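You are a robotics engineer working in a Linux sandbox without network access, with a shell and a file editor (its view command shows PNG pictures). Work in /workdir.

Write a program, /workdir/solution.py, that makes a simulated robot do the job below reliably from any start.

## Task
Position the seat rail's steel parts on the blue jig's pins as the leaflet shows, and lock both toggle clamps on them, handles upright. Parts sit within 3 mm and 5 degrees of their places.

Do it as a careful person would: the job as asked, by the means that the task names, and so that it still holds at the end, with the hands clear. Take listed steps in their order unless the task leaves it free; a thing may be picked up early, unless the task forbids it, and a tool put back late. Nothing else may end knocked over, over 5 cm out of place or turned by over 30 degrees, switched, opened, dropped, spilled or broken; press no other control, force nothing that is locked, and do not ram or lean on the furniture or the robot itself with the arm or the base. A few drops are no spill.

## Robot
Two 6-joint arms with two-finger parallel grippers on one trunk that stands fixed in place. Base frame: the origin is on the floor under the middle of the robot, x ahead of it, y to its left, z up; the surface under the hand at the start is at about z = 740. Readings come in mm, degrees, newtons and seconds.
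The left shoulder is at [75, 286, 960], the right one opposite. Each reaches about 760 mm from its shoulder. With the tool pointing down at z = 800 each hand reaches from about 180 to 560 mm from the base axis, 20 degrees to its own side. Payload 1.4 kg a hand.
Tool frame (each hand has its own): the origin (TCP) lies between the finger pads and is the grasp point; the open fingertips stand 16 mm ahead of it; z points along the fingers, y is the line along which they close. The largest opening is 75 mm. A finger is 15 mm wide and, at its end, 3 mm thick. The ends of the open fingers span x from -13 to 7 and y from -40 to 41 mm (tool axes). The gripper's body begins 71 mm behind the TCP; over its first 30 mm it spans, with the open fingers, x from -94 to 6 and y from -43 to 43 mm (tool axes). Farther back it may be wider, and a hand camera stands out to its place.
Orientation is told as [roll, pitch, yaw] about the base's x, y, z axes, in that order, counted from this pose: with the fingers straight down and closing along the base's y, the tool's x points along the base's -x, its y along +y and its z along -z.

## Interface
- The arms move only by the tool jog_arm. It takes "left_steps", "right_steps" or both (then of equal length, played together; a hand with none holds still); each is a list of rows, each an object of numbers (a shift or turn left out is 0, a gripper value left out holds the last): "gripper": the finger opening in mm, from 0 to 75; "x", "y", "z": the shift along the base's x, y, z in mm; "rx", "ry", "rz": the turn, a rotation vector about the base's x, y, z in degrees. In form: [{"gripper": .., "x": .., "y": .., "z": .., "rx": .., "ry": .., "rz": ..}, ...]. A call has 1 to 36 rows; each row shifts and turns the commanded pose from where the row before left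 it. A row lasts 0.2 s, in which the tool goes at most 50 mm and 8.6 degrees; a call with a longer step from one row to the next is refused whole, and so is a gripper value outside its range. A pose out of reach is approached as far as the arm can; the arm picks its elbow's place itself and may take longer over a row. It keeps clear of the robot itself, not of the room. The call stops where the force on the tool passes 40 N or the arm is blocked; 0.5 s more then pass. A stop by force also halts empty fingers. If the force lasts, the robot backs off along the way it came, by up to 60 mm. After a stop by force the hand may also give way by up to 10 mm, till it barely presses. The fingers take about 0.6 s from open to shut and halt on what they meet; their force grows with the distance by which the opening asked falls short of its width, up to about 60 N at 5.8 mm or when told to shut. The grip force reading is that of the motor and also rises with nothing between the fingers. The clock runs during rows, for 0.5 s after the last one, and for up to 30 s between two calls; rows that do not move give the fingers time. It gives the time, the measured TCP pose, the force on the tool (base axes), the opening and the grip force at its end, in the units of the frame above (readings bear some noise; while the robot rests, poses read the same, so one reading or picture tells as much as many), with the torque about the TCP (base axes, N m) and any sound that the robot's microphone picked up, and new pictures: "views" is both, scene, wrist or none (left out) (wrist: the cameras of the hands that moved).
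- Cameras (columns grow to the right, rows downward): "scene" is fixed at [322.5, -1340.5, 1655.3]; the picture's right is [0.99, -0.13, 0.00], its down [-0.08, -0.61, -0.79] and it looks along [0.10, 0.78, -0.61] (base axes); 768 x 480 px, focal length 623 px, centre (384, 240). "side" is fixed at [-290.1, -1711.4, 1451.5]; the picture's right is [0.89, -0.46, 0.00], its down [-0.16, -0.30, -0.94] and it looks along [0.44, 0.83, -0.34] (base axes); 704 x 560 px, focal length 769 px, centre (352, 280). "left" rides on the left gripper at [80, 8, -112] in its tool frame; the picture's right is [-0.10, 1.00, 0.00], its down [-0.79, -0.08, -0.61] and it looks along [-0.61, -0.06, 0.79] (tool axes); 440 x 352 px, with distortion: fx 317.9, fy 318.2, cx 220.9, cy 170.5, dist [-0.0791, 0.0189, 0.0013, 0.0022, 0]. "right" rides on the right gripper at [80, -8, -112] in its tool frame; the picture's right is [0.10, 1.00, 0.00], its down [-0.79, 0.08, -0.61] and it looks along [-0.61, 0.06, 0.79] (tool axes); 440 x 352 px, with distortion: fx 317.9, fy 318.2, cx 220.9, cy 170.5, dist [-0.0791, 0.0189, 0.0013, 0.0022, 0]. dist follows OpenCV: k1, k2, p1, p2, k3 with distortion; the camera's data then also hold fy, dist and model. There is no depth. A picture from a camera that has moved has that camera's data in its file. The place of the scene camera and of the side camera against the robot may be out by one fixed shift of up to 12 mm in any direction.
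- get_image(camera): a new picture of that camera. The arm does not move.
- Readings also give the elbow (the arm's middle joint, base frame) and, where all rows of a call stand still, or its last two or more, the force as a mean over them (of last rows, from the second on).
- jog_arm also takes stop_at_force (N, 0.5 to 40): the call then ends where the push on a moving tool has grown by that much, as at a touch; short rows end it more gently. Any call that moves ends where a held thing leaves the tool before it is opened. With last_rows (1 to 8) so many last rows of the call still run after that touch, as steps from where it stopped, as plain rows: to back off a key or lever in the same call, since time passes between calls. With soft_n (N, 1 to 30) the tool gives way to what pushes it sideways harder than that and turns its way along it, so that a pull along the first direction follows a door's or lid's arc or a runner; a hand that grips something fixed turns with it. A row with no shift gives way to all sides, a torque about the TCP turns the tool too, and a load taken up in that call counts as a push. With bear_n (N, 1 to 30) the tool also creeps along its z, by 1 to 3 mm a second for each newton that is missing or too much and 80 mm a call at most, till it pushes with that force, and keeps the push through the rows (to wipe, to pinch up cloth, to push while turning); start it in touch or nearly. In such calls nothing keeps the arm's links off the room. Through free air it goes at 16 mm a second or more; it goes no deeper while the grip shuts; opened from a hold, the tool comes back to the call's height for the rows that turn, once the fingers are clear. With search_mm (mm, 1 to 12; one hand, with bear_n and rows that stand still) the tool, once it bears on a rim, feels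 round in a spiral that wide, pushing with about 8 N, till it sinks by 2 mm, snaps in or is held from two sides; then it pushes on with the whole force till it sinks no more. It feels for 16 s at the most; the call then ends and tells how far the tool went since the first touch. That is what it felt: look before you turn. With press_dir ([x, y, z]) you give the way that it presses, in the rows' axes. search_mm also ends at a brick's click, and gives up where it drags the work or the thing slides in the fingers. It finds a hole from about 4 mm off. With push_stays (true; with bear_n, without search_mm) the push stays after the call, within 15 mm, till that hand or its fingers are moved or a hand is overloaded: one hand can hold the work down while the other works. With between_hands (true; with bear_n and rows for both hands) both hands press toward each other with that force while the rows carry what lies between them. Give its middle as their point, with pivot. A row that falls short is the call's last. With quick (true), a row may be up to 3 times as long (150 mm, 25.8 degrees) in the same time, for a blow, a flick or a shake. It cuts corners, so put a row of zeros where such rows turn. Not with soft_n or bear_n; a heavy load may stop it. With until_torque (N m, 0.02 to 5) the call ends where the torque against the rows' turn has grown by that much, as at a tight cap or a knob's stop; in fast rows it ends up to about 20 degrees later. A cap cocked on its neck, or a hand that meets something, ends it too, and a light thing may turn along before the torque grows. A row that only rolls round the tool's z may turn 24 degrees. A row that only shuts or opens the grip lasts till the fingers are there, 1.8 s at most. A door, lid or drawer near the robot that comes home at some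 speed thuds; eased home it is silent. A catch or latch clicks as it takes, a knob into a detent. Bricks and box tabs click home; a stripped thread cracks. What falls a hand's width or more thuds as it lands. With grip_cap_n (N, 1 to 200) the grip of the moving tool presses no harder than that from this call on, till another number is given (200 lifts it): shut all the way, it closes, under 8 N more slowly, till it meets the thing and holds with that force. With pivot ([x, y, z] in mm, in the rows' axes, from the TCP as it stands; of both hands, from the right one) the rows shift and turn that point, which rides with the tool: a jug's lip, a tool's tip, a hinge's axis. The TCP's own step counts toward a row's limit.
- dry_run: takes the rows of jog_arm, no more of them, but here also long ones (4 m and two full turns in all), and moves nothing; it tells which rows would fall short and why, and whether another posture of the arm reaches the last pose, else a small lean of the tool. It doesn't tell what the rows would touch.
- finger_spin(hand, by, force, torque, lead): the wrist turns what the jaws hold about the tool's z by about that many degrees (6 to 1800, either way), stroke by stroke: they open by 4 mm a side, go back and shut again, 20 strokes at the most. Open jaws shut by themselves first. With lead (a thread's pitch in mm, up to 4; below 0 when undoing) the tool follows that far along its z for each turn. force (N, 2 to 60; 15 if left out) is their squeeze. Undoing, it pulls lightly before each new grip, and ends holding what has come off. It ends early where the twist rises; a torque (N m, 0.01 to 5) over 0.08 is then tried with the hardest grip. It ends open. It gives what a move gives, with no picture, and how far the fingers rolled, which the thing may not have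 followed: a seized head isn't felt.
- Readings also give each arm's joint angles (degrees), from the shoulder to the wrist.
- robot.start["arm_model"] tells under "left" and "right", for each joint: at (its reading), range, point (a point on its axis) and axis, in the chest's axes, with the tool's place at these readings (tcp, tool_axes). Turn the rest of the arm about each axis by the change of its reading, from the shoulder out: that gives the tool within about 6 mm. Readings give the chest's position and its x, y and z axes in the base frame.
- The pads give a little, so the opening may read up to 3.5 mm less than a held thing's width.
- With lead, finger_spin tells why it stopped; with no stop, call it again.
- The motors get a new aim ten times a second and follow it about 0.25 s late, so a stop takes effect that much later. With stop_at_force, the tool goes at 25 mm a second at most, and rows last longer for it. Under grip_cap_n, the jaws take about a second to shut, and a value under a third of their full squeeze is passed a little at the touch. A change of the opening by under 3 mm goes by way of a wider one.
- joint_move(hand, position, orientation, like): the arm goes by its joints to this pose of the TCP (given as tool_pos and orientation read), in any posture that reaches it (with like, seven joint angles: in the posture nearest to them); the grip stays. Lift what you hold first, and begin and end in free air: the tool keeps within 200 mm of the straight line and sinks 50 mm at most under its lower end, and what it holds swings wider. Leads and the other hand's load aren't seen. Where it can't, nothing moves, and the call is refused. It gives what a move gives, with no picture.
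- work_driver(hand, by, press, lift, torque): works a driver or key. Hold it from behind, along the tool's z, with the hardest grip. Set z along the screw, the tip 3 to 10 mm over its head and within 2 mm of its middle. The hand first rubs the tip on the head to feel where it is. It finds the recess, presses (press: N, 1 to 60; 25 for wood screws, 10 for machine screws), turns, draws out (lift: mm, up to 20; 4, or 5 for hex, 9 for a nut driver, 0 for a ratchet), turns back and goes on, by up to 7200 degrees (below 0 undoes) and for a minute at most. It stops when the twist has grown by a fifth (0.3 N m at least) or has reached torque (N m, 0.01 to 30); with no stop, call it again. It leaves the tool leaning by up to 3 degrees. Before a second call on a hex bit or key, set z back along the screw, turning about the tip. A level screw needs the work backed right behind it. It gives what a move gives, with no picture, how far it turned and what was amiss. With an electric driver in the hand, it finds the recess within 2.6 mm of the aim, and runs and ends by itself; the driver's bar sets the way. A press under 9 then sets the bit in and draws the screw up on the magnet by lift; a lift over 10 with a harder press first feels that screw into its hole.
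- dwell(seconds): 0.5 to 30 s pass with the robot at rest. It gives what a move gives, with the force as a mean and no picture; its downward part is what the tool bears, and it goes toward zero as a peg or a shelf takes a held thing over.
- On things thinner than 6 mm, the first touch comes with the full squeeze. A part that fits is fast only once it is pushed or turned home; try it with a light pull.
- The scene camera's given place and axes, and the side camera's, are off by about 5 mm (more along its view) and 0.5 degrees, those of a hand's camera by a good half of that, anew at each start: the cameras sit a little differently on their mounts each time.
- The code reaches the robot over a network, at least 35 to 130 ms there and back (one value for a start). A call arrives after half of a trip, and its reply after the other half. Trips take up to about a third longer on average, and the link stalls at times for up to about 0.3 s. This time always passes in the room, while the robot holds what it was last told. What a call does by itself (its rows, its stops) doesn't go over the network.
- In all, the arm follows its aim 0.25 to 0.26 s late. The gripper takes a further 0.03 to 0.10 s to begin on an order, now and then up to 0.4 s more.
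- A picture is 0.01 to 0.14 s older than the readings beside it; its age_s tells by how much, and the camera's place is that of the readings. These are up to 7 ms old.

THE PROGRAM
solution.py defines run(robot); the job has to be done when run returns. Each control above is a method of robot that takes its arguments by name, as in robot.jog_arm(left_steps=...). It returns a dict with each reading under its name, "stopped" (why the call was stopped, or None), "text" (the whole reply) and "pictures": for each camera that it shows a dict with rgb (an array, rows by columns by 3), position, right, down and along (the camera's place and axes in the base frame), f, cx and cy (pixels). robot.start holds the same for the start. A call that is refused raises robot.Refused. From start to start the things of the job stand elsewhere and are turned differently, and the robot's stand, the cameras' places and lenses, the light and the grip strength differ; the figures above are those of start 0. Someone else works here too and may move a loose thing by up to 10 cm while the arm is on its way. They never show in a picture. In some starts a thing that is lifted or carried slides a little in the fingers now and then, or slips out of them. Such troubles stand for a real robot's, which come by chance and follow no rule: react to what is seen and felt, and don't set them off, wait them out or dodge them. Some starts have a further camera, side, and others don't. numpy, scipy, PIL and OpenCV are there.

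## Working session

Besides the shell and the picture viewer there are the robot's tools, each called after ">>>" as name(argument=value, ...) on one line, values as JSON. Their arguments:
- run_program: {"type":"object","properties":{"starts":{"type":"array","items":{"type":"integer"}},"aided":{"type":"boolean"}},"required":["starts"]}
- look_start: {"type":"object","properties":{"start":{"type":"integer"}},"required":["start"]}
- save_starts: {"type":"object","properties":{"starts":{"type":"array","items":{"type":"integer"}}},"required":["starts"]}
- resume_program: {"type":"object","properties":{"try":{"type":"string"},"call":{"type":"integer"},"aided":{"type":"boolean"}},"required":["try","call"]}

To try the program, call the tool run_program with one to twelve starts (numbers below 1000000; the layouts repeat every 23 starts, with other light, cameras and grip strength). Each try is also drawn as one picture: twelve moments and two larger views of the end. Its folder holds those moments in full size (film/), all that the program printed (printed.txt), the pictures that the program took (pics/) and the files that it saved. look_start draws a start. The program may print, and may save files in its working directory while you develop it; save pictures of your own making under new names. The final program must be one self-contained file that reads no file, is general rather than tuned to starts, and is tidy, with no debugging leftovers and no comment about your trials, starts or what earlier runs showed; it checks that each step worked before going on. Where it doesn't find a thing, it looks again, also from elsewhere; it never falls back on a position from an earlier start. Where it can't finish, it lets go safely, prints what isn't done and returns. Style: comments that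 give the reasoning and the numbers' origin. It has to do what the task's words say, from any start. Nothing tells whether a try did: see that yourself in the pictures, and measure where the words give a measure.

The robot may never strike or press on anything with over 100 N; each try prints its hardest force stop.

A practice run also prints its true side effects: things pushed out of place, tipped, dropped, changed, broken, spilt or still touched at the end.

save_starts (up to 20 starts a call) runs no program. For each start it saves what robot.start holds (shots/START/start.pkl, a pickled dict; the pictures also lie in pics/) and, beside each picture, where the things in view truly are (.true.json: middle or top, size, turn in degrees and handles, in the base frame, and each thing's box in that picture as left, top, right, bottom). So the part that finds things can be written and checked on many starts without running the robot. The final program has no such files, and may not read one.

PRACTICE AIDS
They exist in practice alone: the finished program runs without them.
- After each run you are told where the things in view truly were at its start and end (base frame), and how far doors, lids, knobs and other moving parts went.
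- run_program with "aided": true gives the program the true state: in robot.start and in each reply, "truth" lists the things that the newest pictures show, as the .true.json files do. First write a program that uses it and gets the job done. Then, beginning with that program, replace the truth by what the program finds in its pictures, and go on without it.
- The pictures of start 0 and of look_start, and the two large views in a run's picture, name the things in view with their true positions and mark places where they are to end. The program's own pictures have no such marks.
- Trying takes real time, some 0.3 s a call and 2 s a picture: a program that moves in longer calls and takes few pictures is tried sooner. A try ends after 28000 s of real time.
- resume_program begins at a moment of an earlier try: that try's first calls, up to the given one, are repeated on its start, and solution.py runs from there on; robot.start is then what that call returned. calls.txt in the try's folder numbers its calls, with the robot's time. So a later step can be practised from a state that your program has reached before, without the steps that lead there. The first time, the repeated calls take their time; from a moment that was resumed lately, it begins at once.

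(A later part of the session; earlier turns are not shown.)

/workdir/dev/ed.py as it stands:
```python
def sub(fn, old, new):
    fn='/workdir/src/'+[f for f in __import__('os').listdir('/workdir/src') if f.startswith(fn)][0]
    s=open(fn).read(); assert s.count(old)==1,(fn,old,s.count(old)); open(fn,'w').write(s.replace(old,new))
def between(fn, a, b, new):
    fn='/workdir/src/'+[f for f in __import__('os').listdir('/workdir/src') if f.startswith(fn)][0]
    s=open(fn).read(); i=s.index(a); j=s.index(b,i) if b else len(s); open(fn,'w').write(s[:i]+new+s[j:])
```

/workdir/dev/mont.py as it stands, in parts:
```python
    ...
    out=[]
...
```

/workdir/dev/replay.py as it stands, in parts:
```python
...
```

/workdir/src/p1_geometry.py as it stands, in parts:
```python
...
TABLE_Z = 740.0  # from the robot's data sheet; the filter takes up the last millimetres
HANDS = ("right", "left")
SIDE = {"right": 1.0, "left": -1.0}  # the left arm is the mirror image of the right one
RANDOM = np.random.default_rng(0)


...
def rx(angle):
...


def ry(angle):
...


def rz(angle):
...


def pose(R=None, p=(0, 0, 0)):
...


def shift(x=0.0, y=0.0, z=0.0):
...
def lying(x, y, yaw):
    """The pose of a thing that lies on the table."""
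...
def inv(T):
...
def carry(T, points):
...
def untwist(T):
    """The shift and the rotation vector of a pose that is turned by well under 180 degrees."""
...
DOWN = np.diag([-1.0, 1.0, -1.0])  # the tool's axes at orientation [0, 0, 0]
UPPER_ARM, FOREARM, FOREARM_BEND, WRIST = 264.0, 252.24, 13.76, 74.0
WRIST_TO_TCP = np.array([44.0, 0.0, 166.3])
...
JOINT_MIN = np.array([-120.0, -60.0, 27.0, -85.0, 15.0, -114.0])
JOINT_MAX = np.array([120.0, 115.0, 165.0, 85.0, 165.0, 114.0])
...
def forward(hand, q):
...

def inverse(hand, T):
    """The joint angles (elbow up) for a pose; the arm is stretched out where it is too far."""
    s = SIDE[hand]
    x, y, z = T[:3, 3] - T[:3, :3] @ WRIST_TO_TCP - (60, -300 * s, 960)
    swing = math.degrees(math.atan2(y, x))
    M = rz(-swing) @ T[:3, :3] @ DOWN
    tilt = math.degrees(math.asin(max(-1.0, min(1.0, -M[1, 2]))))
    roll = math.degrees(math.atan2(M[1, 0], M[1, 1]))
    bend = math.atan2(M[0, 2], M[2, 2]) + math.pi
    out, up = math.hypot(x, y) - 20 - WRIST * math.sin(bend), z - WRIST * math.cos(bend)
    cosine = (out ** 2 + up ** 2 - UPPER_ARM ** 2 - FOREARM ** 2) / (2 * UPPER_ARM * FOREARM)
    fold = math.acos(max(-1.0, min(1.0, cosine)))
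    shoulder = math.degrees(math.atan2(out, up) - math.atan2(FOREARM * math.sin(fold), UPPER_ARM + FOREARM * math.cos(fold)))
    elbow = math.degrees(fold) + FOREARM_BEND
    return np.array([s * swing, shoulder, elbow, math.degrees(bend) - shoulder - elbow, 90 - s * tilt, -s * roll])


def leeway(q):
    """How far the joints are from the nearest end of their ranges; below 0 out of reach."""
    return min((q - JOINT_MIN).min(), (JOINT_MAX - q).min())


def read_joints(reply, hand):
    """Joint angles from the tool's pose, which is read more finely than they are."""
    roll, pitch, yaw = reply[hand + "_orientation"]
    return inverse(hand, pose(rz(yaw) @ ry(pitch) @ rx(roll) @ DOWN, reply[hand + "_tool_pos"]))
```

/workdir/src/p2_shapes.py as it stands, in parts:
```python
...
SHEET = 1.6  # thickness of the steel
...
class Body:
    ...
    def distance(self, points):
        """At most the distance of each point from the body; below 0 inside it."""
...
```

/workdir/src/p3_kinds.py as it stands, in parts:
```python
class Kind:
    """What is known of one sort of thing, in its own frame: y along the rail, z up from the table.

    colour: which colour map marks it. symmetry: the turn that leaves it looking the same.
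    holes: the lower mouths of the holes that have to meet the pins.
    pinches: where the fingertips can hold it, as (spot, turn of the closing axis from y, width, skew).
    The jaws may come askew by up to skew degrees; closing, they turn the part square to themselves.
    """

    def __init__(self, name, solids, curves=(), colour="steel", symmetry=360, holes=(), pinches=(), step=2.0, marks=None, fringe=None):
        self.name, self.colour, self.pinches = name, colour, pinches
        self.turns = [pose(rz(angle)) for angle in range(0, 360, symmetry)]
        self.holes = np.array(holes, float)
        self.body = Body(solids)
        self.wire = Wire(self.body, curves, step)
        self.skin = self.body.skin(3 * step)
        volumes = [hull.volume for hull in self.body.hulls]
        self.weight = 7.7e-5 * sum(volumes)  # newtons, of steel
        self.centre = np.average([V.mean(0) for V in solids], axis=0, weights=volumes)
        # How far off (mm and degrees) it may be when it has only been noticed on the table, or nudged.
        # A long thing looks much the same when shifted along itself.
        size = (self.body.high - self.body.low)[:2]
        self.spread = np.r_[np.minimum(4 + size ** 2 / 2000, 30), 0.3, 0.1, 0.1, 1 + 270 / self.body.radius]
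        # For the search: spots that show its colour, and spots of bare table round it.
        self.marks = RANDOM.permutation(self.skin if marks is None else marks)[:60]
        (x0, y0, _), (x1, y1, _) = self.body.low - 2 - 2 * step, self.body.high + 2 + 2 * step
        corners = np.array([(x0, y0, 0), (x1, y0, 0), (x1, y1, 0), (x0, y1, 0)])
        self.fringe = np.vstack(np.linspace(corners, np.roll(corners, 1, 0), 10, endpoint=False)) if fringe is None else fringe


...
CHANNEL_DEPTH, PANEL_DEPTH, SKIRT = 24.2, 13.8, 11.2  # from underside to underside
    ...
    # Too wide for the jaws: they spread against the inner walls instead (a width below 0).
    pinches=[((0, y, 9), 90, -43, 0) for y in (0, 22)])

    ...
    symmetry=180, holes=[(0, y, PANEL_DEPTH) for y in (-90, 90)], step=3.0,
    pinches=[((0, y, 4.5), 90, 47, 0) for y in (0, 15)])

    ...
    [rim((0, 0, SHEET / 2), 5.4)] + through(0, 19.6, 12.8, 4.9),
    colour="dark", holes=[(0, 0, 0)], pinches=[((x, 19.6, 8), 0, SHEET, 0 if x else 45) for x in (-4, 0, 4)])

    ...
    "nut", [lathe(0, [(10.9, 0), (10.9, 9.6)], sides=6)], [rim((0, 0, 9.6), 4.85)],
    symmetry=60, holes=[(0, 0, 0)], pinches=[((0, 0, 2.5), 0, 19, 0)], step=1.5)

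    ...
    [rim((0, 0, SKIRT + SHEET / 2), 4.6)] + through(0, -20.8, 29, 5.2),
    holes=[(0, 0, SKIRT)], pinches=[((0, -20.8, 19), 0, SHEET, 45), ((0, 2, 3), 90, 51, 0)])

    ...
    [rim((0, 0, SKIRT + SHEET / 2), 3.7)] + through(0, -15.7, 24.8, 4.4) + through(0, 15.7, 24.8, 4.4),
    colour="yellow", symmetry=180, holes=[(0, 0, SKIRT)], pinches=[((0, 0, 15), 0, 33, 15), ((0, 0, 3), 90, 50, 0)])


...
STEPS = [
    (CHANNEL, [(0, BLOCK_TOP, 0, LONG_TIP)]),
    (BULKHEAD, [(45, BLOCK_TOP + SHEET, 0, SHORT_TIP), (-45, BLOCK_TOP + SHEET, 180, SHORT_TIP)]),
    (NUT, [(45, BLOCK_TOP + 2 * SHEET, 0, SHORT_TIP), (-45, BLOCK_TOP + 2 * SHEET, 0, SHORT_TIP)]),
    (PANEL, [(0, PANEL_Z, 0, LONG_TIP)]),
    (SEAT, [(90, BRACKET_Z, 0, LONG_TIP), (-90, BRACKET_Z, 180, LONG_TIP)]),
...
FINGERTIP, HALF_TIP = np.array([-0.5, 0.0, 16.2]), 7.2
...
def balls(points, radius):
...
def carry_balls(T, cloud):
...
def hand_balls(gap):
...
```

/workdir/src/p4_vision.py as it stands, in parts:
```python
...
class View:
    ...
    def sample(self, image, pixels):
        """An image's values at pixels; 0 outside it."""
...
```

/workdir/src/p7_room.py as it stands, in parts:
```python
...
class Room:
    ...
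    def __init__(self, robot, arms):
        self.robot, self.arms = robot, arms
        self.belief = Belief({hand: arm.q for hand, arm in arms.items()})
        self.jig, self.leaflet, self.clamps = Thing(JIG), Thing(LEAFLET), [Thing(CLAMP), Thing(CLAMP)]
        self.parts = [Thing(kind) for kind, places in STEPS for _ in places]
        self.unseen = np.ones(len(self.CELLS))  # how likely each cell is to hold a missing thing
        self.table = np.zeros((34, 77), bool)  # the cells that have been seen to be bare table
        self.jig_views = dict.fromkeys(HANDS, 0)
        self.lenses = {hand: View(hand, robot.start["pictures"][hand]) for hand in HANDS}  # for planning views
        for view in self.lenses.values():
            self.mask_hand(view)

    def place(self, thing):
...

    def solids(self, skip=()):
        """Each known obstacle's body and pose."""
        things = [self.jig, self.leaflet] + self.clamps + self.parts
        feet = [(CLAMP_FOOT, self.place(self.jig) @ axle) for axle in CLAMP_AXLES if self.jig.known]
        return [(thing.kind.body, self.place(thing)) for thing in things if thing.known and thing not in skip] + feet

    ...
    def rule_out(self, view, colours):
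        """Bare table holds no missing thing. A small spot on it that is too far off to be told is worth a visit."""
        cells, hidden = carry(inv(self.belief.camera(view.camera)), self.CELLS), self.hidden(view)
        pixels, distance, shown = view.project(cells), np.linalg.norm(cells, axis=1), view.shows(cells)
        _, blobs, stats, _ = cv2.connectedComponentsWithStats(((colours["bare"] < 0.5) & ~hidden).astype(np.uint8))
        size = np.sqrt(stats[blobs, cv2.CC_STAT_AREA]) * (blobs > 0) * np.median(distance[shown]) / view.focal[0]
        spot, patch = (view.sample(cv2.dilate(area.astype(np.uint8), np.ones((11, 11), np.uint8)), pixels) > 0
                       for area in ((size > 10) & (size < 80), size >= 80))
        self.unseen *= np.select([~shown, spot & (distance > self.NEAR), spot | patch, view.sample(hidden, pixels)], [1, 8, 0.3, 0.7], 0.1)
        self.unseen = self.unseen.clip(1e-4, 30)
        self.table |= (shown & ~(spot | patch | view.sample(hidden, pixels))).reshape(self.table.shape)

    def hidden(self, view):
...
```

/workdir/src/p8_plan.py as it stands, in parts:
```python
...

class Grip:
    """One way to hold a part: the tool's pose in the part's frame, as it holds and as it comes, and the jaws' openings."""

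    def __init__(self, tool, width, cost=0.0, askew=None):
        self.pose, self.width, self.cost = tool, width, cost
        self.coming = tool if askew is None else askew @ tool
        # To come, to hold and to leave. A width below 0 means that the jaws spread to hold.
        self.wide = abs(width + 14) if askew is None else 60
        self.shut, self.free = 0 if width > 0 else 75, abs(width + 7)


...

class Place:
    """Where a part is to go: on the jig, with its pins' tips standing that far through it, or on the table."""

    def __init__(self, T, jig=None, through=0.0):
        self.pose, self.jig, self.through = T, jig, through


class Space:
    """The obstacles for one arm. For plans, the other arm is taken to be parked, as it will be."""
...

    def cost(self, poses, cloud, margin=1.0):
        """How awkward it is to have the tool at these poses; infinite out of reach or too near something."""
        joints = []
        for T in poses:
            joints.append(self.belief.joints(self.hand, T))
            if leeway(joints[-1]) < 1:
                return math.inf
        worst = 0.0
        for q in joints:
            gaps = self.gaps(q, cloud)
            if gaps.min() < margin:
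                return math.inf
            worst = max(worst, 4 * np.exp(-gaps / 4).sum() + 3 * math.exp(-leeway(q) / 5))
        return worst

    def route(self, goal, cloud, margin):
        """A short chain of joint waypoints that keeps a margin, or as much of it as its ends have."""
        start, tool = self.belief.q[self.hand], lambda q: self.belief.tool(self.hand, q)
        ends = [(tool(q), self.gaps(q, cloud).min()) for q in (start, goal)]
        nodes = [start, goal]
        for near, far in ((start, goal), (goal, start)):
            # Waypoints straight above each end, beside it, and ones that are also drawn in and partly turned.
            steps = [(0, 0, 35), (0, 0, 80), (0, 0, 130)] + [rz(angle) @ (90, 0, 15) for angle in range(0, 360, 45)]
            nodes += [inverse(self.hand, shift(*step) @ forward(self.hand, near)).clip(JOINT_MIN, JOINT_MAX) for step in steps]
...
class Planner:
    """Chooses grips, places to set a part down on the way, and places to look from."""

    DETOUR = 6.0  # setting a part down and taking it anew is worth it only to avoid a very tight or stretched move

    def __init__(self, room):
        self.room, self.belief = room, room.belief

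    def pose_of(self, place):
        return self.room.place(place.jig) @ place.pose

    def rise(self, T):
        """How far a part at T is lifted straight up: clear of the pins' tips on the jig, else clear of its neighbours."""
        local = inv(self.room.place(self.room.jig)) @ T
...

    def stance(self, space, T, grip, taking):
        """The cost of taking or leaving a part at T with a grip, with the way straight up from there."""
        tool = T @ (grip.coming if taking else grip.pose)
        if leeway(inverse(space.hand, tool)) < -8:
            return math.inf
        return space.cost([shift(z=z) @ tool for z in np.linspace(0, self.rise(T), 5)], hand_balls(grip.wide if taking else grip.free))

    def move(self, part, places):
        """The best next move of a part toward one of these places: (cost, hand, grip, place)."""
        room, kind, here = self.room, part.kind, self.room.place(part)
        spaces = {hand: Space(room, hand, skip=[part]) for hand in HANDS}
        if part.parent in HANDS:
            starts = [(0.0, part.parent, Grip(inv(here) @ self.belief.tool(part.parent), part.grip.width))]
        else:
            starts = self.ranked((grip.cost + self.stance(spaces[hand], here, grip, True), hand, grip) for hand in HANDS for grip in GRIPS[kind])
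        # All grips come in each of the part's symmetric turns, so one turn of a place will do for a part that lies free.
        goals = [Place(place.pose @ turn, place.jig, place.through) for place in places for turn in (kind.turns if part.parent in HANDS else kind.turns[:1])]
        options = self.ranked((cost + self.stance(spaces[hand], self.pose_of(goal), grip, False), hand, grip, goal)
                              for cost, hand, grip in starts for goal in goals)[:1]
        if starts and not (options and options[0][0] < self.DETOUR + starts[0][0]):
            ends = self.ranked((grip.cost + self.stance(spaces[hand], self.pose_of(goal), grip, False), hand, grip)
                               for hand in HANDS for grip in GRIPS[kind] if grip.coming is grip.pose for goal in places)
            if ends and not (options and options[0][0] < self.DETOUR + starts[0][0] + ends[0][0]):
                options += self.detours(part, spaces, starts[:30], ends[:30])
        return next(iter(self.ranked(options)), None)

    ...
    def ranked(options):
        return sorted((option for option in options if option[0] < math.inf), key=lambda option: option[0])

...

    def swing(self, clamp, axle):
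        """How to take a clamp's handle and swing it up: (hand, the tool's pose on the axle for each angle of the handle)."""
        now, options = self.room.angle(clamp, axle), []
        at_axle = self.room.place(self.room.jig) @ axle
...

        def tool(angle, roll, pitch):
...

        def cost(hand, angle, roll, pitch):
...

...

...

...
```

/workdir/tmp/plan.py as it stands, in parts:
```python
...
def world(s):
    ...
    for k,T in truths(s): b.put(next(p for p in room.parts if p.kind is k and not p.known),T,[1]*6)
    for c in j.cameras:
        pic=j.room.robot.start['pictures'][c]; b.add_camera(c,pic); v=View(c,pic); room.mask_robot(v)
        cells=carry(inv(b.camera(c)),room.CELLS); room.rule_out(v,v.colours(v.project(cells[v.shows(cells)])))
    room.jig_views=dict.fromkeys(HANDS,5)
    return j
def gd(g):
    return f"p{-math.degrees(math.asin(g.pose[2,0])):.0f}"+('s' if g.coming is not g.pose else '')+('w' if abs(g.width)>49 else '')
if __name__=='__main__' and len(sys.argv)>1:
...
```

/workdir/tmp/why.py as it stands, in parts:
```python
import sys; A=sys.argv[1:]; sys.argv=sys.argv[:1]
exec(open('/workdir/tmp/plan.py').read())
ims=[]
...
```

View /workdir/tmp/ov.png

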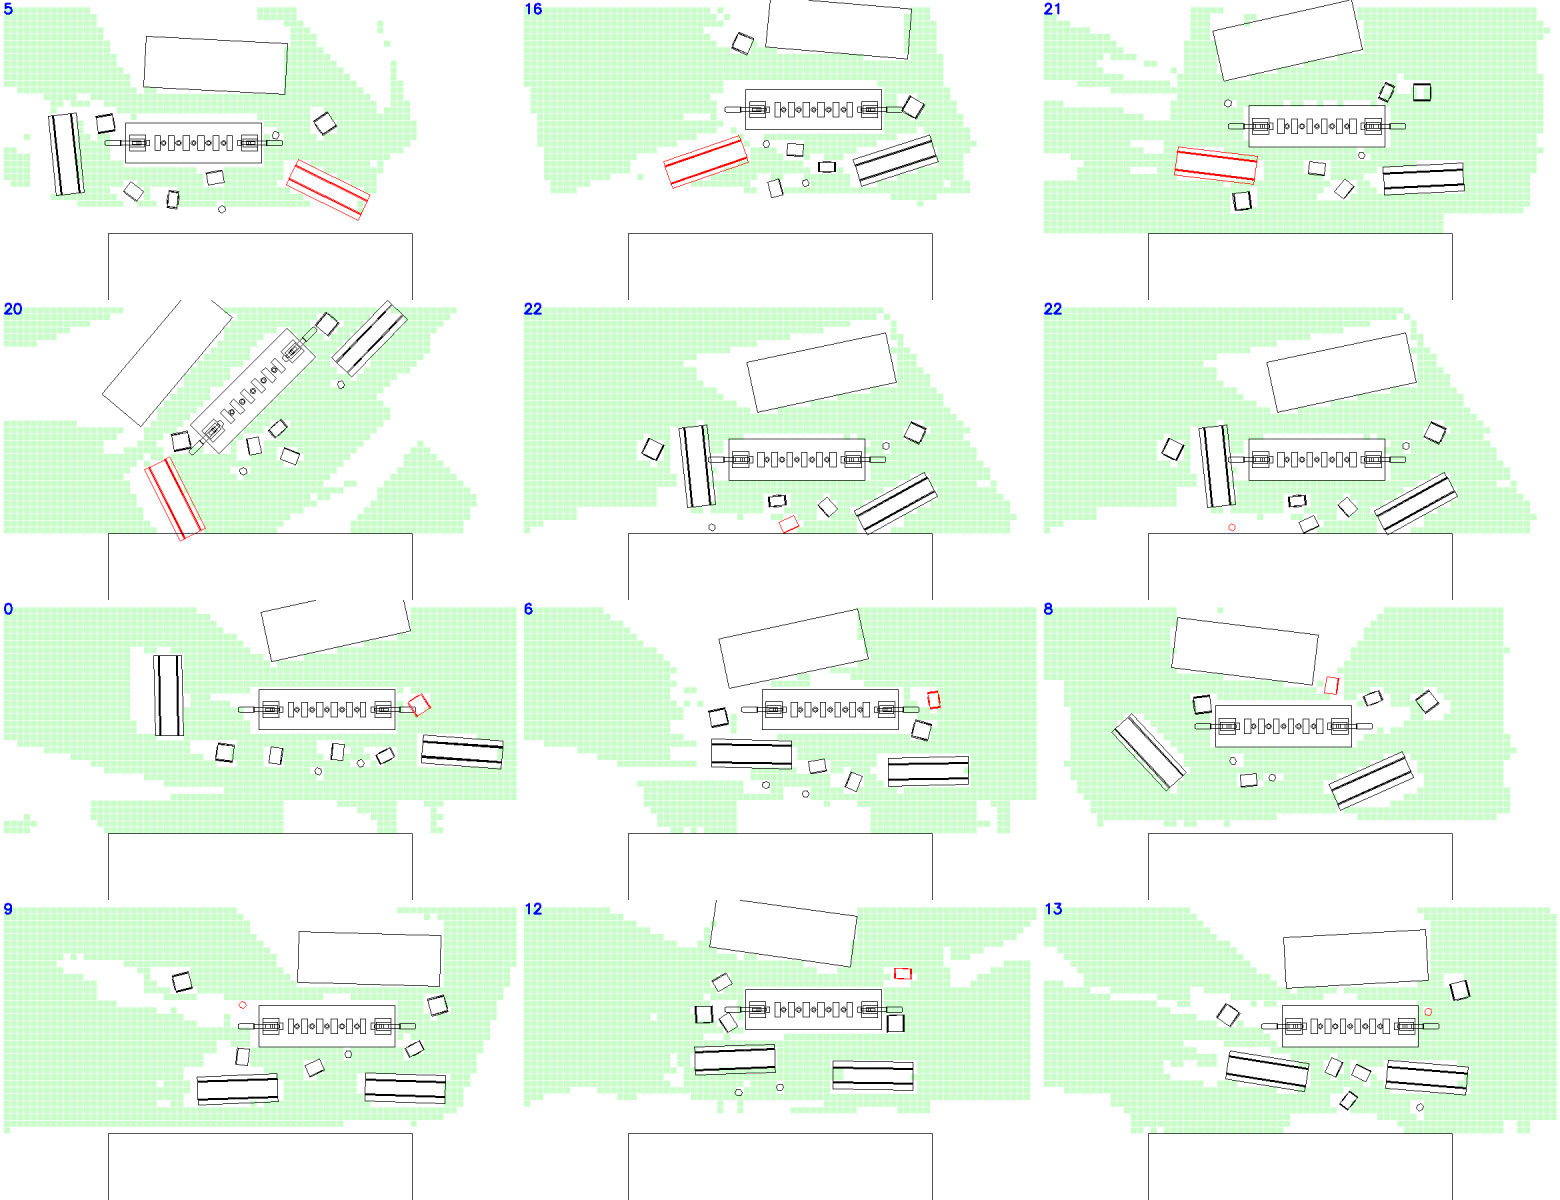

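```bash
cd /workdir; cp -r src tmp/src_bak1; python3 - <<'E'
exec(open('/workdir/dev/ed.py').read())
between('p1','def inverse(hand, T):','def read_joints','''def inverse(hand, T):
    """The joint angles (elbow up) for a pose or an array of poses; the arm is stretched out where it is too far."""
    s = SIDE[hand]
    x, y, z = (T[..., :3, 3] - T[..., :3, :3] @ WRIST_TO_TCP - (60, -300 * s, 960)).T
    span, (Rx, Ry, Rz) = np.hypot(x, y), (T[..., :3, :3] @ DOWN).T
    sideways = [(x * axis[1] - y * axis[0]) / span for axis in (Rx, Ry, Rz)]  # out of the arm's plane
    tilt, roll = np.arctan2(-sideways[2], np.hypot(*sideways[:2])), np.arctan2(*sideways[:2])
    bend = np.arctan2((x * Rz[0] + y * Rz[1]) / span, Rz[2]) + np.pi
    out, up = span - 20 - WRIST * np.sin(bend), z - WRIST * np.cos(bend)
    fold = np.arccos(np.minimum((out ** 2 + up ** 2 - UPPER_ARM ** 2 - FOREARM ** 2) / (2 * UPPER_ARM * FOREARM), 1))
    shoulder = np.arctan2(out, up) - np.arctan2(FOREARM * np.sin(fold), UPPER_ARM + FOREARM * np.cos(fold))
    q = np.degrees([s * np.arctan2(y, x), shoulder, fold, bend - shoulder - fold, -s * tilt, -s * roll]).T
    return q + (0, 0, FOREARM_BEND, -FOREARM_BEND, 90, 0)


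def leeway(q):
    """How far the joints are from the nearest end of their ranges; below 0 out of reach."""
    return np.minimum(q - JOINT_MIN, JOINT_MAX - q).min(-1)


''')
sub('p1','''RANDOM = np.random.default_rng(0)''','''RANDOM = np.random.default_rng(0)
UP = np.array([0.0, 0.0, 1.0])''')
sub('p2','''    The jaws may come askew by up to skew degrees; closing, they turn the part square to themselves.''','''    The jaws may come askew by up to skew degrees and lean by half that; closing, they square the part to themselves.''')
sub('p3','pinches=[((0, y, 9), 90, -43, 0) for y in (0, 22)])','pinches=[((0, y, 9), 90, -43, 8) for y in (0, 22)])')
sub('p3','pinches=[((0, y, 4.5), 90, 47, 0) for y in (0, 15)])','pinches=[((0, y, 4.5), 90, 47, 8) for y in (0, 15)])')
sub('p3','0, SHEET, 0 if x else 45) for x in (-4, 0, 4)])','0, SHEET, 45) for x in (-4, 0, 4)])')
sub('p3','pinches=[((0, 0, 2.5), 0, 19, 0)]','pinches=[((0, 0, 2.5), 0, 19, 25)]')
sub('p3','((0, 2, 3), 90, 51, 0)])','((0, 2, 3), 90, 51, 15)])')
sub('p3','''    colour="yellow", symmetry=180, holes=[(0, 0, SKIRT)], pinches=[((0, 0, 15), 0, 33, 15), ((0, 0, 3), 90, 50, 0)])''','''    colour="yellow", symmetry=180, holes=[(0, 0, SKIRT)],
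    pinches=[((0, 0, 15), 0, 33, 20), ((0, 0, 3), 90, 50, 15), ((0, 15.7, 22), 0, SHEET, 45)])''')
between('p8','class Grip:','class Place:','''BLOCKED = 1000.0  # the cost of what can't be done; the farther from possible, the more is added


def ranked(options):
    """The possible ones of some (cost, ...) tuples, cheapest first."""
    return sorted((option for option in options if option[0] < BLOCKED), key=lambda option: option[0])


class Grip:
    """One way to hold a part: the tool's pose in the part's frame, and the jaws' openings."""

    def __init__(self, tool, width):
        self.pose, self.width, self.cost = tool, width, 0.0
        self.coming, self.way = tool, UP  # the pose before the jaws close, and the way out from there
        # To come, to hold and to leave. A width below 0 means that the jaws spread to hold.
        self.wide, self.shut, self.free = abs(width + 14), 0 if width > 0 else 75, abs(width + 7)

    @classmethod
    def shaped(cls, kind, pinch, turn, pitch, skew=0.0, lean=0.0, slant=0.0, higher=0.0):
        """A pinch of a part in one of its turns, pitched about the closing axis and coming at a slant between the pads."""
        spot, axis, width, _ = pinch
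        at, askew = turn @ pose(rz(axis), spot), pose(rz(skew) @ rx(lean))
        # However it is pitched, a fingertip's lower corner stays at the spot's height.
        tool = pose(ry(-pitch) @ DOWN, (0, 0, higher + HALF_TIP * abs(math.sin(math.radians(pitch))))) @ shift(*-FINGERTIP)
        grip = cls(at @ tool, width)
        grip.coming, grip.way = at @ askew @ tool, (at @ askew)[:3, :3] @ ry(slant) @ UP
        # Pitched fingers hold a long part at a corner only, about which its weight can swing it.
        grip.cost = ((pitch / (12 if kind.body.radius > 100 else 30)) ** 2 + (kind.weight * spot[1] / 70) ** 2
                     + (width != kind.pinches[0][2]) + abs(skew) / 6 + abs(lean) / 3 + abs(slant) / 20 + higher)
        return grip

    def fits(self, kind):
        """Whether the hand keeps off the part, with the jaws set to pass it by 3 mm a side."""
        def clear(tool, gap):
            cloud = carry_balls(tool, hand_balls(gap))
            return (kind.body.distance(cloud[:, :3]) - cloud[:, 3]).min() > 0.5

        for width in self.width + np.array([14, 22, 32, 44, 58]):
            if width * self.width > 0 and width <= 75 and clear(self.coming, abs(width - 6)):
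                self.wide = abs(width)
                return clear(self.coming, self.wide) and clear(self.pose, self.free)
        return False


def pinchings(kind):
    """Each pinch in each of the part's symmetric turns, with the hand either way round."""
    found = {}
    for (spot, axis, width, skew), turn, flip in itertools.product(kind.pinches, kind.turns, (0, 180)):
        found.setdefault(tuple((turn @ pose(rz(axis + flip), spot)).round(2).flat), ((spot, axis + flip, width, skew), turn))
    return list(found.values())


GRIPS = {kind: [grip for pinching in pinchings(kind) for pitch in range(-30, 51, 10) if (grip := Grip.shaped(kind, *pinching, pitch)).fits(kind)]
         for kind, _ in STEPS}


''')
between('p8','    def cost(self, poses, cloud','    def route(','''    def cost(self, poses, cloud, margin=1.0):
        """How awkward it is to have the tool at these poses."""
        joints = []
        for T in poses:
            joints.append(self.belief.joints(self.hand, T))
            if leeway(joints[-1]) < 1:
                return BLOCKED + self.FAR - leeway(joints[-1])
        worst = 0.0
        for q in joints:
            gaps = self.gaps(q, cloud)
            if gaps.min() < margin:
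                return BLOCKED + margin - gaps.min()
            worst = max(worst, 4 * np.exp(-gaps / 4).sum() + 3 * math.exp(-leeway(q) / 5))
        return worst

''')
between('p8','    def stance(self','    def swing(','''    def stance(self, space, kind, T, grip, taking):
        """The cost of taking or leaving a part at T with a grip, with the way out from there."""
        tool, way = (grip.coming, grip.way) if taking else (grip.pose, UP)
        frames = [T @ shift(*way * height) for height in np.linspace(0, self.rise(T), 5)]
        cost = space.cost([frame @ tool for frame in frames], hand_balls(grip.wide if taking else grip.free))
        if cost < BLOCKED and way[2] < 0.99:  # at a slant, the part itself may meet something
            cost = max(cost, space.cost([frame @ tool for frame in frames[2:]], balls(carry(inv(tool), kind.skin), 0)))
        return cost

    def odd_grips(self, spaces, kind, T):
        """For a part that is far off or hemmed in: grips that come askew, leaning or at a slant, bred from random ones."""
        choices = [(hand, *pinching) for hand in HANDS for pinching in pinchings(kind)]

        def trial(choice, genes):
            (hand, pinch, turn), genes = choice, genes.clip(-1, 1)
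            grip = Grip.shaped(kind, pinch, turn, *(genes * (45, pinch[3], pinch[3] / 2, 60, 2) + (9, 0, 0, 0, 2)))
            spare = leeway(self.belief.joints(hand, T @ grip.coming))
            if spare < 1:
                return BLOCKED + Space.FAR - spare, choice, genes, grip
            cost = self.stance(spaces[hand], kind, T, grip, True) if grip.fits(kind) else 2 * BLOCKED
            return cost + grip.cost * (1 if cost < BLOCKED else 0.1), choice, genes, grip

        # Each choice keeps its own best, so that a near miss doesn't crowd out the others.
        best = [min((trial(choice, RANDOM.uniform(-1, 1, 5)) for _ in range(40)), key=lambda entry: entry[0]) for choice in choices]
        for kept, stride in ((12, 0.5), (8, 0.4), (5, 0.25), (3, 0.15), (3, 0.08)):
            best = sorted(best, key=lambda entry: entry[0])[:kept]
            for k, _ in itertools.product(range(len(best)), range(40)):
                _, choice, genes, _ = best[k]
                best[k] = min(best[k], trial(choice, genes + RANDOM.normal(0, stride, 5) * (RANDOM.random(5) < 0.5)), key=lambda entry: entry[0])
        return [(cost, choice[0], grip) for cost, choice, _, grip in ranked(best)]

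    def move(self, part, places):
        """The best next move of a part toward one of these places: (cost, hand, grip, place), or None."""
        room, kind, here = self.room, part.kind, self.room.place(part)
        spaces = {hand: Space(room, hand, skip=[part]) for hand in HANDS}
        plain = [(hand, grip) for hand in HANDS for grip in GRIPS[kind]]
        if part.parent in HANDS:
            starts = [(0.0, part.parent, Grip(inv(here) @ self.belief.tool(part.parent), part.grip.width))]
        else:
            starts = ranked((grip.cost + self.stance(spaces[hand], kind, here, grip, True), hand, grip) for hand, grip in plain)
            if not starts or starts[0][0] > self.AWKWARD:
                starts = ranked(starts + self.odd_grips(spaces, kind, here))

        def finish(hand, grip, turns):
            goals = [Place(place.pose @ turn, place.jig, place.through) for place in places for turn in turns]
            return min(((self.stance(spaces[hand], kind, self.pose_of(goal), grip, False), goal) for goal in goals), key=lambda end: end[0])

        # The plain grips come in each of the part's symmetric turns, so one turn of a place will do for them.
        ends = {(hand, grip): finish(hand, grip, kind.turns[:1]) for hand, grip in plain}
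        options = []
        for cost, hand, grip in starts:
            more, goal = ends.get((hand, grip)) or finish(hand, grip, kind.turns)
            options.append((cost + more, hand, grip, goal))
        to_go = np.array([ends[hand, grip][0] for hand, grip in plain])
        if starts and min(option[0] for option in options) > starts[0][0] + self.DETOUR + to_go.min():
            options += self.detours(part, spaces, starts, plain, to_go)
        return next(iter(ranked(options)), None)

    def detours(self, part, spaces, starts, plain, ends):
        """A move to a spot on the table from which other grips, by way of one more spot at most, get the part to its place."""
        kind, here, spots = part.kind, self.room.place(part), np.array(list(itertools.islice(self.free_spots(part), 800))).reshape(-1, 4, 4)
        grips = [start[1:] for start in starts] + plain
        # The cost of each grip at each spot is guessed from its reach, and worked out when the best chain needs it.
        spare = np.array([leeway(inverse(hand, spots @ grip.pose)) for hand, grip in grips])
        table, exact = np.where(spare > 0, 3 + 6 * np.exp(-spare.clip(0) / 8), BLOCKED), np.zeros(spare.shape, bool)
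        first, own = (np.array(costs)[:, None] for costs in ([start[0] for start in starts], [grip.cost for _, grip in plain]))
        halt = self.DETOUR + np.linalg.norm(spots[:, :3, 3] - here[:3, 3], axis=1) / 300
        for rounds in range(400 if len(spots) else 0):
            guess = table + ~exact * (rounds / 100)  # ever less hope in the untried
            lay, take = guess[:len(starts)] + halt, guess[len(starts):]
            last = own + take + ends[:, None]
            second = take + halt + last.min(0)
            onward = own + take + np.minimum(ends, second.min(1))[:, None]
            total = first + lay + onward.min(0)
            start, spot = np.unravel_index(total.argmin(), total.shape)
            if total[start, spot] >= BLOCKED:
                break
            k = onward[:, spot].argmin()
            chain = [(start, spot), (len(starts) + k, spot)]
            if second[k].min() < ends[k]:
                chain += [(len(starts) + k, second[k].argmin()), (len(starts) + last[:, second[k].argmin()].argmin(), second[k].argmin())]
            link = next((link for link in chain if not exact[link]), None)
            if link is None:
                return [(total[start, spot], *grips[start], Place(spots[spot]))]
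            hand, grip = grips[link[0]]
            table[link], exact[link] = self.stance(spaces[hand], kind, spots[link[1]], grip, link[0] >= len(starts)), True
        return []

    def free_spots(self, part):
        """Poses on the table, 15 mm clear of all else. The table is sure to lie between the things that were found on it."""
        room, skin = self.room, part.kind.skin[::3]
        solids, edges = [(body, inv(T)) for body, T in room.solids(skip=[part])], ConvexHull(room.ground).equations
        for x, y, yaw in RANDOM.uniform((200, -560, 0), (640, 560, 360), (12000, 3)):
            spot = lying(x, y, yaw)
            if (carry(spot, 0.7 * skin)[:, :2] @ edges[:, :2].T + edges[:, 2]).max() < 0 and all(
                    body.distance(carry(into @ spot, skin)).min() > 15 for body, into in solids
                    if np.linalg.norm((into @ spot)[:3, 3] - body.middle) < body.radius + part.kind.body.radius + 30):
                yield spot

''')
s=open('/workdir/src/p8_plan.py').read().replace('self.ranked(','ranked(').replace('< math.inf','< BLOCKED').replace('return math.inf','return BLOCKED')
open('/workdir/src/p8_plan.py','w').write(s)
sub('p8','''to avoid a very tight or stretched move
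''','''to avoid a very tight or stretched move
    AWKWARD = 9.0  # a grip that costs more has under 3 mm or 2 degrees to spare, or is far from plain
''')
sub('p7','''        self.table = np.zeros((34, 77), bool)  # the cells that have been seen to be bare table
''','''        self.ground = np.zeros((0, 2))  # spots where things have been seen to stand on the table
''')
sub('p7','''        self.table |= (shown & ~(spot | patch | view.sample(hidden, pixels))).reshape(self.table.shape)
''','')
sub('p7','''    def solids(self, skip=()):''','''    def note_ground(self):
        for thing in [self.jig, self.leaflet] + self.parts:
            if thing.known and thing.parent is None:
                points = carry(self.place(thing), thing.kind.skin)
                self.ground = np.vstack([self.ground, points[points[:, 2] < TABLE_Z + 5, :2]])
        self.ground = self.ground[ConvexHull(self.ground).vertices]

    def solids(self, skip=()):''')
s=open('/workdir/tmp/plan.py').read()
i=s.index("    for c in j.cameras:"); k=s.index("    room.jig_views=")
s=s[:i]+"    room.note_ground()\n"+s[k:]
s=s.replace("('s' if g.coming is not g.pose else '')","('' if np.allclose(g.coming,g.pose) else 's%d,%d,%d'%(*untwist(inv(g.pose)@g.coming)[[5,3]],math.degrees(math.acos(g.way[2]))))")
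open('/workdir/tmp/plan.py','w').write(s)
E
export OMP_NUM_THREADS=1; python3 -c "
exec(open('/workdir/dev/env.py').read())
print({k.name:len(g) for k,g in GRIPS.items()})
for h in HANDS:
    Q=RANDOM.uniform(JOINT_MIN,JOINT_MAX,(1000,6))*[1,.6,.8,.5,1,1]; T=np.array([forward(h,q) for q in Q]); e=np.abs(inverse(h,T)-Q).max(1); print((e<1e-6).mean(), np.abs(inverse(h,T[3])-Q[3]).max())
t=time.time(); [inverse(h,T[3]) for _ in range(1000)]; print(time.time()-t)"
(python3 tmp/plan.py 0 1 2 3 4 5 6 7 8 9 10 11 > tmp/o1.txt 2>&1 &  python3 tmp/plan.py 12 13 14 15 16 17 18 19 20 21 22 > tmp/o2.txt 2>&1; wait); cat tmp/o1.txt tmp/o2.txt
```

```text
{'channel': 36, 'bulkhead': 102, 'nut': 54, 'panel': 54, 'seat bracket': 84, 'belt bracket': 52}
0.927 2.842170943040401e-14
0.923 2.1316282072803006e-14
0.04661250114440918
0 29s chL10p10> chR1p-0 buR3p20 buR3p20 nuR9p10 nuR10p30 paR3p-0 seR2p30 **seat[ 549. -474.]** beR8p-0> beR2p10 R R
/workdir/src/p1_geometry.py:132: RuntimeWarning: invalid value encountered in arccos
  fold = np.arccos(np.minimum((out ** 2 + up ** 2 - UPPER_ARM ** 2 - FOREARM ** 2) / (2 * UPPER_ARM * FOREARM), 1))
1 42s chR1p-0 buR3p20 buL11p-20> buR3p20 nuR9p10 nuR9p10 paR3p-0 seR3p30 seL9p10> seR1p20 beR6p-10w R R
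2 32s chR1p-0 buR5p10 buR11p-10> buR3p20 nuR9p10 nuR11p10 paR3p-0 seR5p-10w seR6p46s beR2p-0 R R
3 35s chR1p-0 buR3p20 buR3p20 nuR9p10 nuR20p-0> nuR9p10 paR3p-0 seR3p46 seL6p46 beR5p-10w R R
4 40s chL11p-0> chR4p-10 buR3p20 buL10p-0> buR3p20 nuR9p10 nuR12p10 paR3p-0 seR2p10 seL15p40w> seR1p-0 beR2p10 R R
5 47s chL1p-0 buL3p20 buL10p-0> buL3p20 nuR20p-0> nuL9p10 nuR21p-20> nuL9p10 **pane[ 291. -204.]** seL1p10 seR3p40 beL5p-0w L L
6 57s chR11p10> chR1p-0 buR3p20 buR10p-0> buR3p20 nuR10p30 nuL20p-0> nuR10p30 paR4p-0 seR3p30 seL3p40 **belt[ 561. -461.]** R R
7 51s chR4p10 buR3p20 buL10p-0> buR3p20 nuR21p-10> nuR9p10 nuR24p46> nuR9p10 paR3p-0 seR1p10 seR3p40 beR2p10 R R
8 53s chL3p10 buL3p20 **bulk[604. -92.]** nuL9p10 nuL21p-10> nuL10p30 paR13p-0> paL4p10 seR1p20 seL8p10> seL1p10 beR6p30s L R
9 49s chR1p-0 buR3p20 buR3p20 nuR13p30 **nut[546.  53.]** paR3p-0 seR2p30 seL9p20> seR2p20 beR9p-0> beR2p-0 R R
10 46s chR3p10 buR3p20 buR7p-0 nuR21p-30> nuR9p10 nuR22p-30> nuR9p10 paR3p-0 seR2p-10 seL10p40> seR1p10 beR2p-0 R R
11 32s chR2p-0 buR3p20 buR4p40 nuR9p10 **nut[570.  47.]** paR3p-0 seR2p30 seL9p10> seR1p20 beR2p10 R R
12 39s chL9p-0> chR2p-0 buL4p30 buL12p40> buR3p20 nuR9p10 nuL20p-0> nuR10p30 paR4p-0 seL2p30 seR12p-30> seR1p10 **belt[ 640. -368.]** L R
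13 36s chR3p10 buR3p20 buR8p20s nuR20p-0> nuR9p10 **nut[ 525. -384.]** paR3p-0 seR2p20 seL8p-0> seR1p10 beR5p-0 R R
/workdir/src/p1_geometry.py:132: RuntimeWarning: invalid value encountered in arccos
  fold = np.arccos(np.minimum((out ** 2 + up ** 2 - UPPER_ARM ** 2 - FOREARM ** 2) / (2 * UPPER_ARM * FOREARM), 1))
14 41s chR1p-0 buR4p30 buR5p-0 nuR10p10 nuR21p-30> nuR9p10 paR3p-0 seR2p20 seL14p30w> seR1p10 beR6p-10w R R
15 47s chR1p-0 buR3p20 buL10p20> buR3p20 nuR20p-10> nuR9p10 nuR22p46> nuR9p10 paR3p-0 seR3p40 seL3p46 beR2p10 R R
16 28s **chan[375. 223.]** buR3p20 buR4p10 nuR10p30 nuL21p20> nuR10p30 paR4p-0 seR3p46 **seat[733. 117.]** beR2p20 L R
17 56s chR14p20> chR1p-0 buR3p20 buL3p30 nuR9p10 nuR10p30 paR3p-0 seR1p10 seL8p10> seR1p10 beL8p10> beR2p10 R R
18 61s chR2p-0 buR3p20 buL12p40> buR3p20 nuR11p30 nuL20p-0> nuR9p10 paR4p-0 seR7p46s seL10p40> seR1p10 beR2p20 L R
19 65s chR4p10 buL3p30 buR10p-10> buR3p20 nuR10p10 nuR10p30 paR3p-0 seR8p40s seL8p-0> seR1p10 beR2p10 R R
20 26s **chan[264. 256.]** buR4p40 buR5p40 **nut[ 607. -242.]** **nut[347.  51.]** **pane[ 745. -328.]** seL12p-10> seL2p-20 **seat[ 792. -204.]** beR4p40 R R
21 53s **chan[364. 253.]** buR3p20 buR4p10 nuL20p10> nuR9p10 nuR22p30> nuR10p30 paR4p10 seR1p10 seR2p20 beR12p-10w L R
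22 31s chL28p40> chL3p10 buL6p30 **bulk[190. -25.]** nuR20p-10> nuR9p10 **nut[179. 205.]** paR12p-0> paR3p-0 seR1p10 seL2p20 beL2p10 R RTraceback (most recent call last):
  File "<stdin>", line 25, in <module>
  File "<string>", line 3, in sub
AssertionError: ('/workdir/src/p2_shapes.py', '    The jaws may come askew by up to skew degrees; closing, they turn the part square to themselves.', 0)
```

```bash
ls -t /tmp/bash_jobs.*/ | head -3; d=$(ls -td /tmp/bash_jobs.*/* | sed -n 2p); ls -la $d; grep -l "odd_grips" -r /tmp/bash_jobs.* 2>/dev/null | head; head -5 /workdir/src/p3*
```

```text
ebe23c5cec7a
total 128
drwxr-xr-x  9 agent agent  4096 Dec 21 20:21 .
drwxr-xr-x 22 root  root   4096 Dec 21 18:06 ..
drwxr-xr-x  2 agent agent  4096 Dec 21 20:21 dev
drwxr-xr-x  2 agent agent  4096 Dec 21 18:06 pics
drwxr-xr-x 27 agent agent  4096 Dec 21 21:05 runs
drwxr-xr-x 42 agent agent  4096 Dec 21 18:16 shots
-rw-r--r--  1 agent agent 93058 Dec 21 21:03 solution.py
drwxr-xr-x  2 agent agent  4096 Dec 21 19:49 src
drwxr-xr-x  3 agent agent  4096 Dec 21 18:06 start0
drwxr-xr-x  3 agent agent  4096 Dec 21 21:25 tmp
class Kind:
    """What is known of one sort of thing, in its own frame: y along the rail, z up from the table.

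    colour: which colour map marks it. symmetry: the turn that leaves it looking the same.
    holes: the lower mouths of the holes that have to meet the pins.
```

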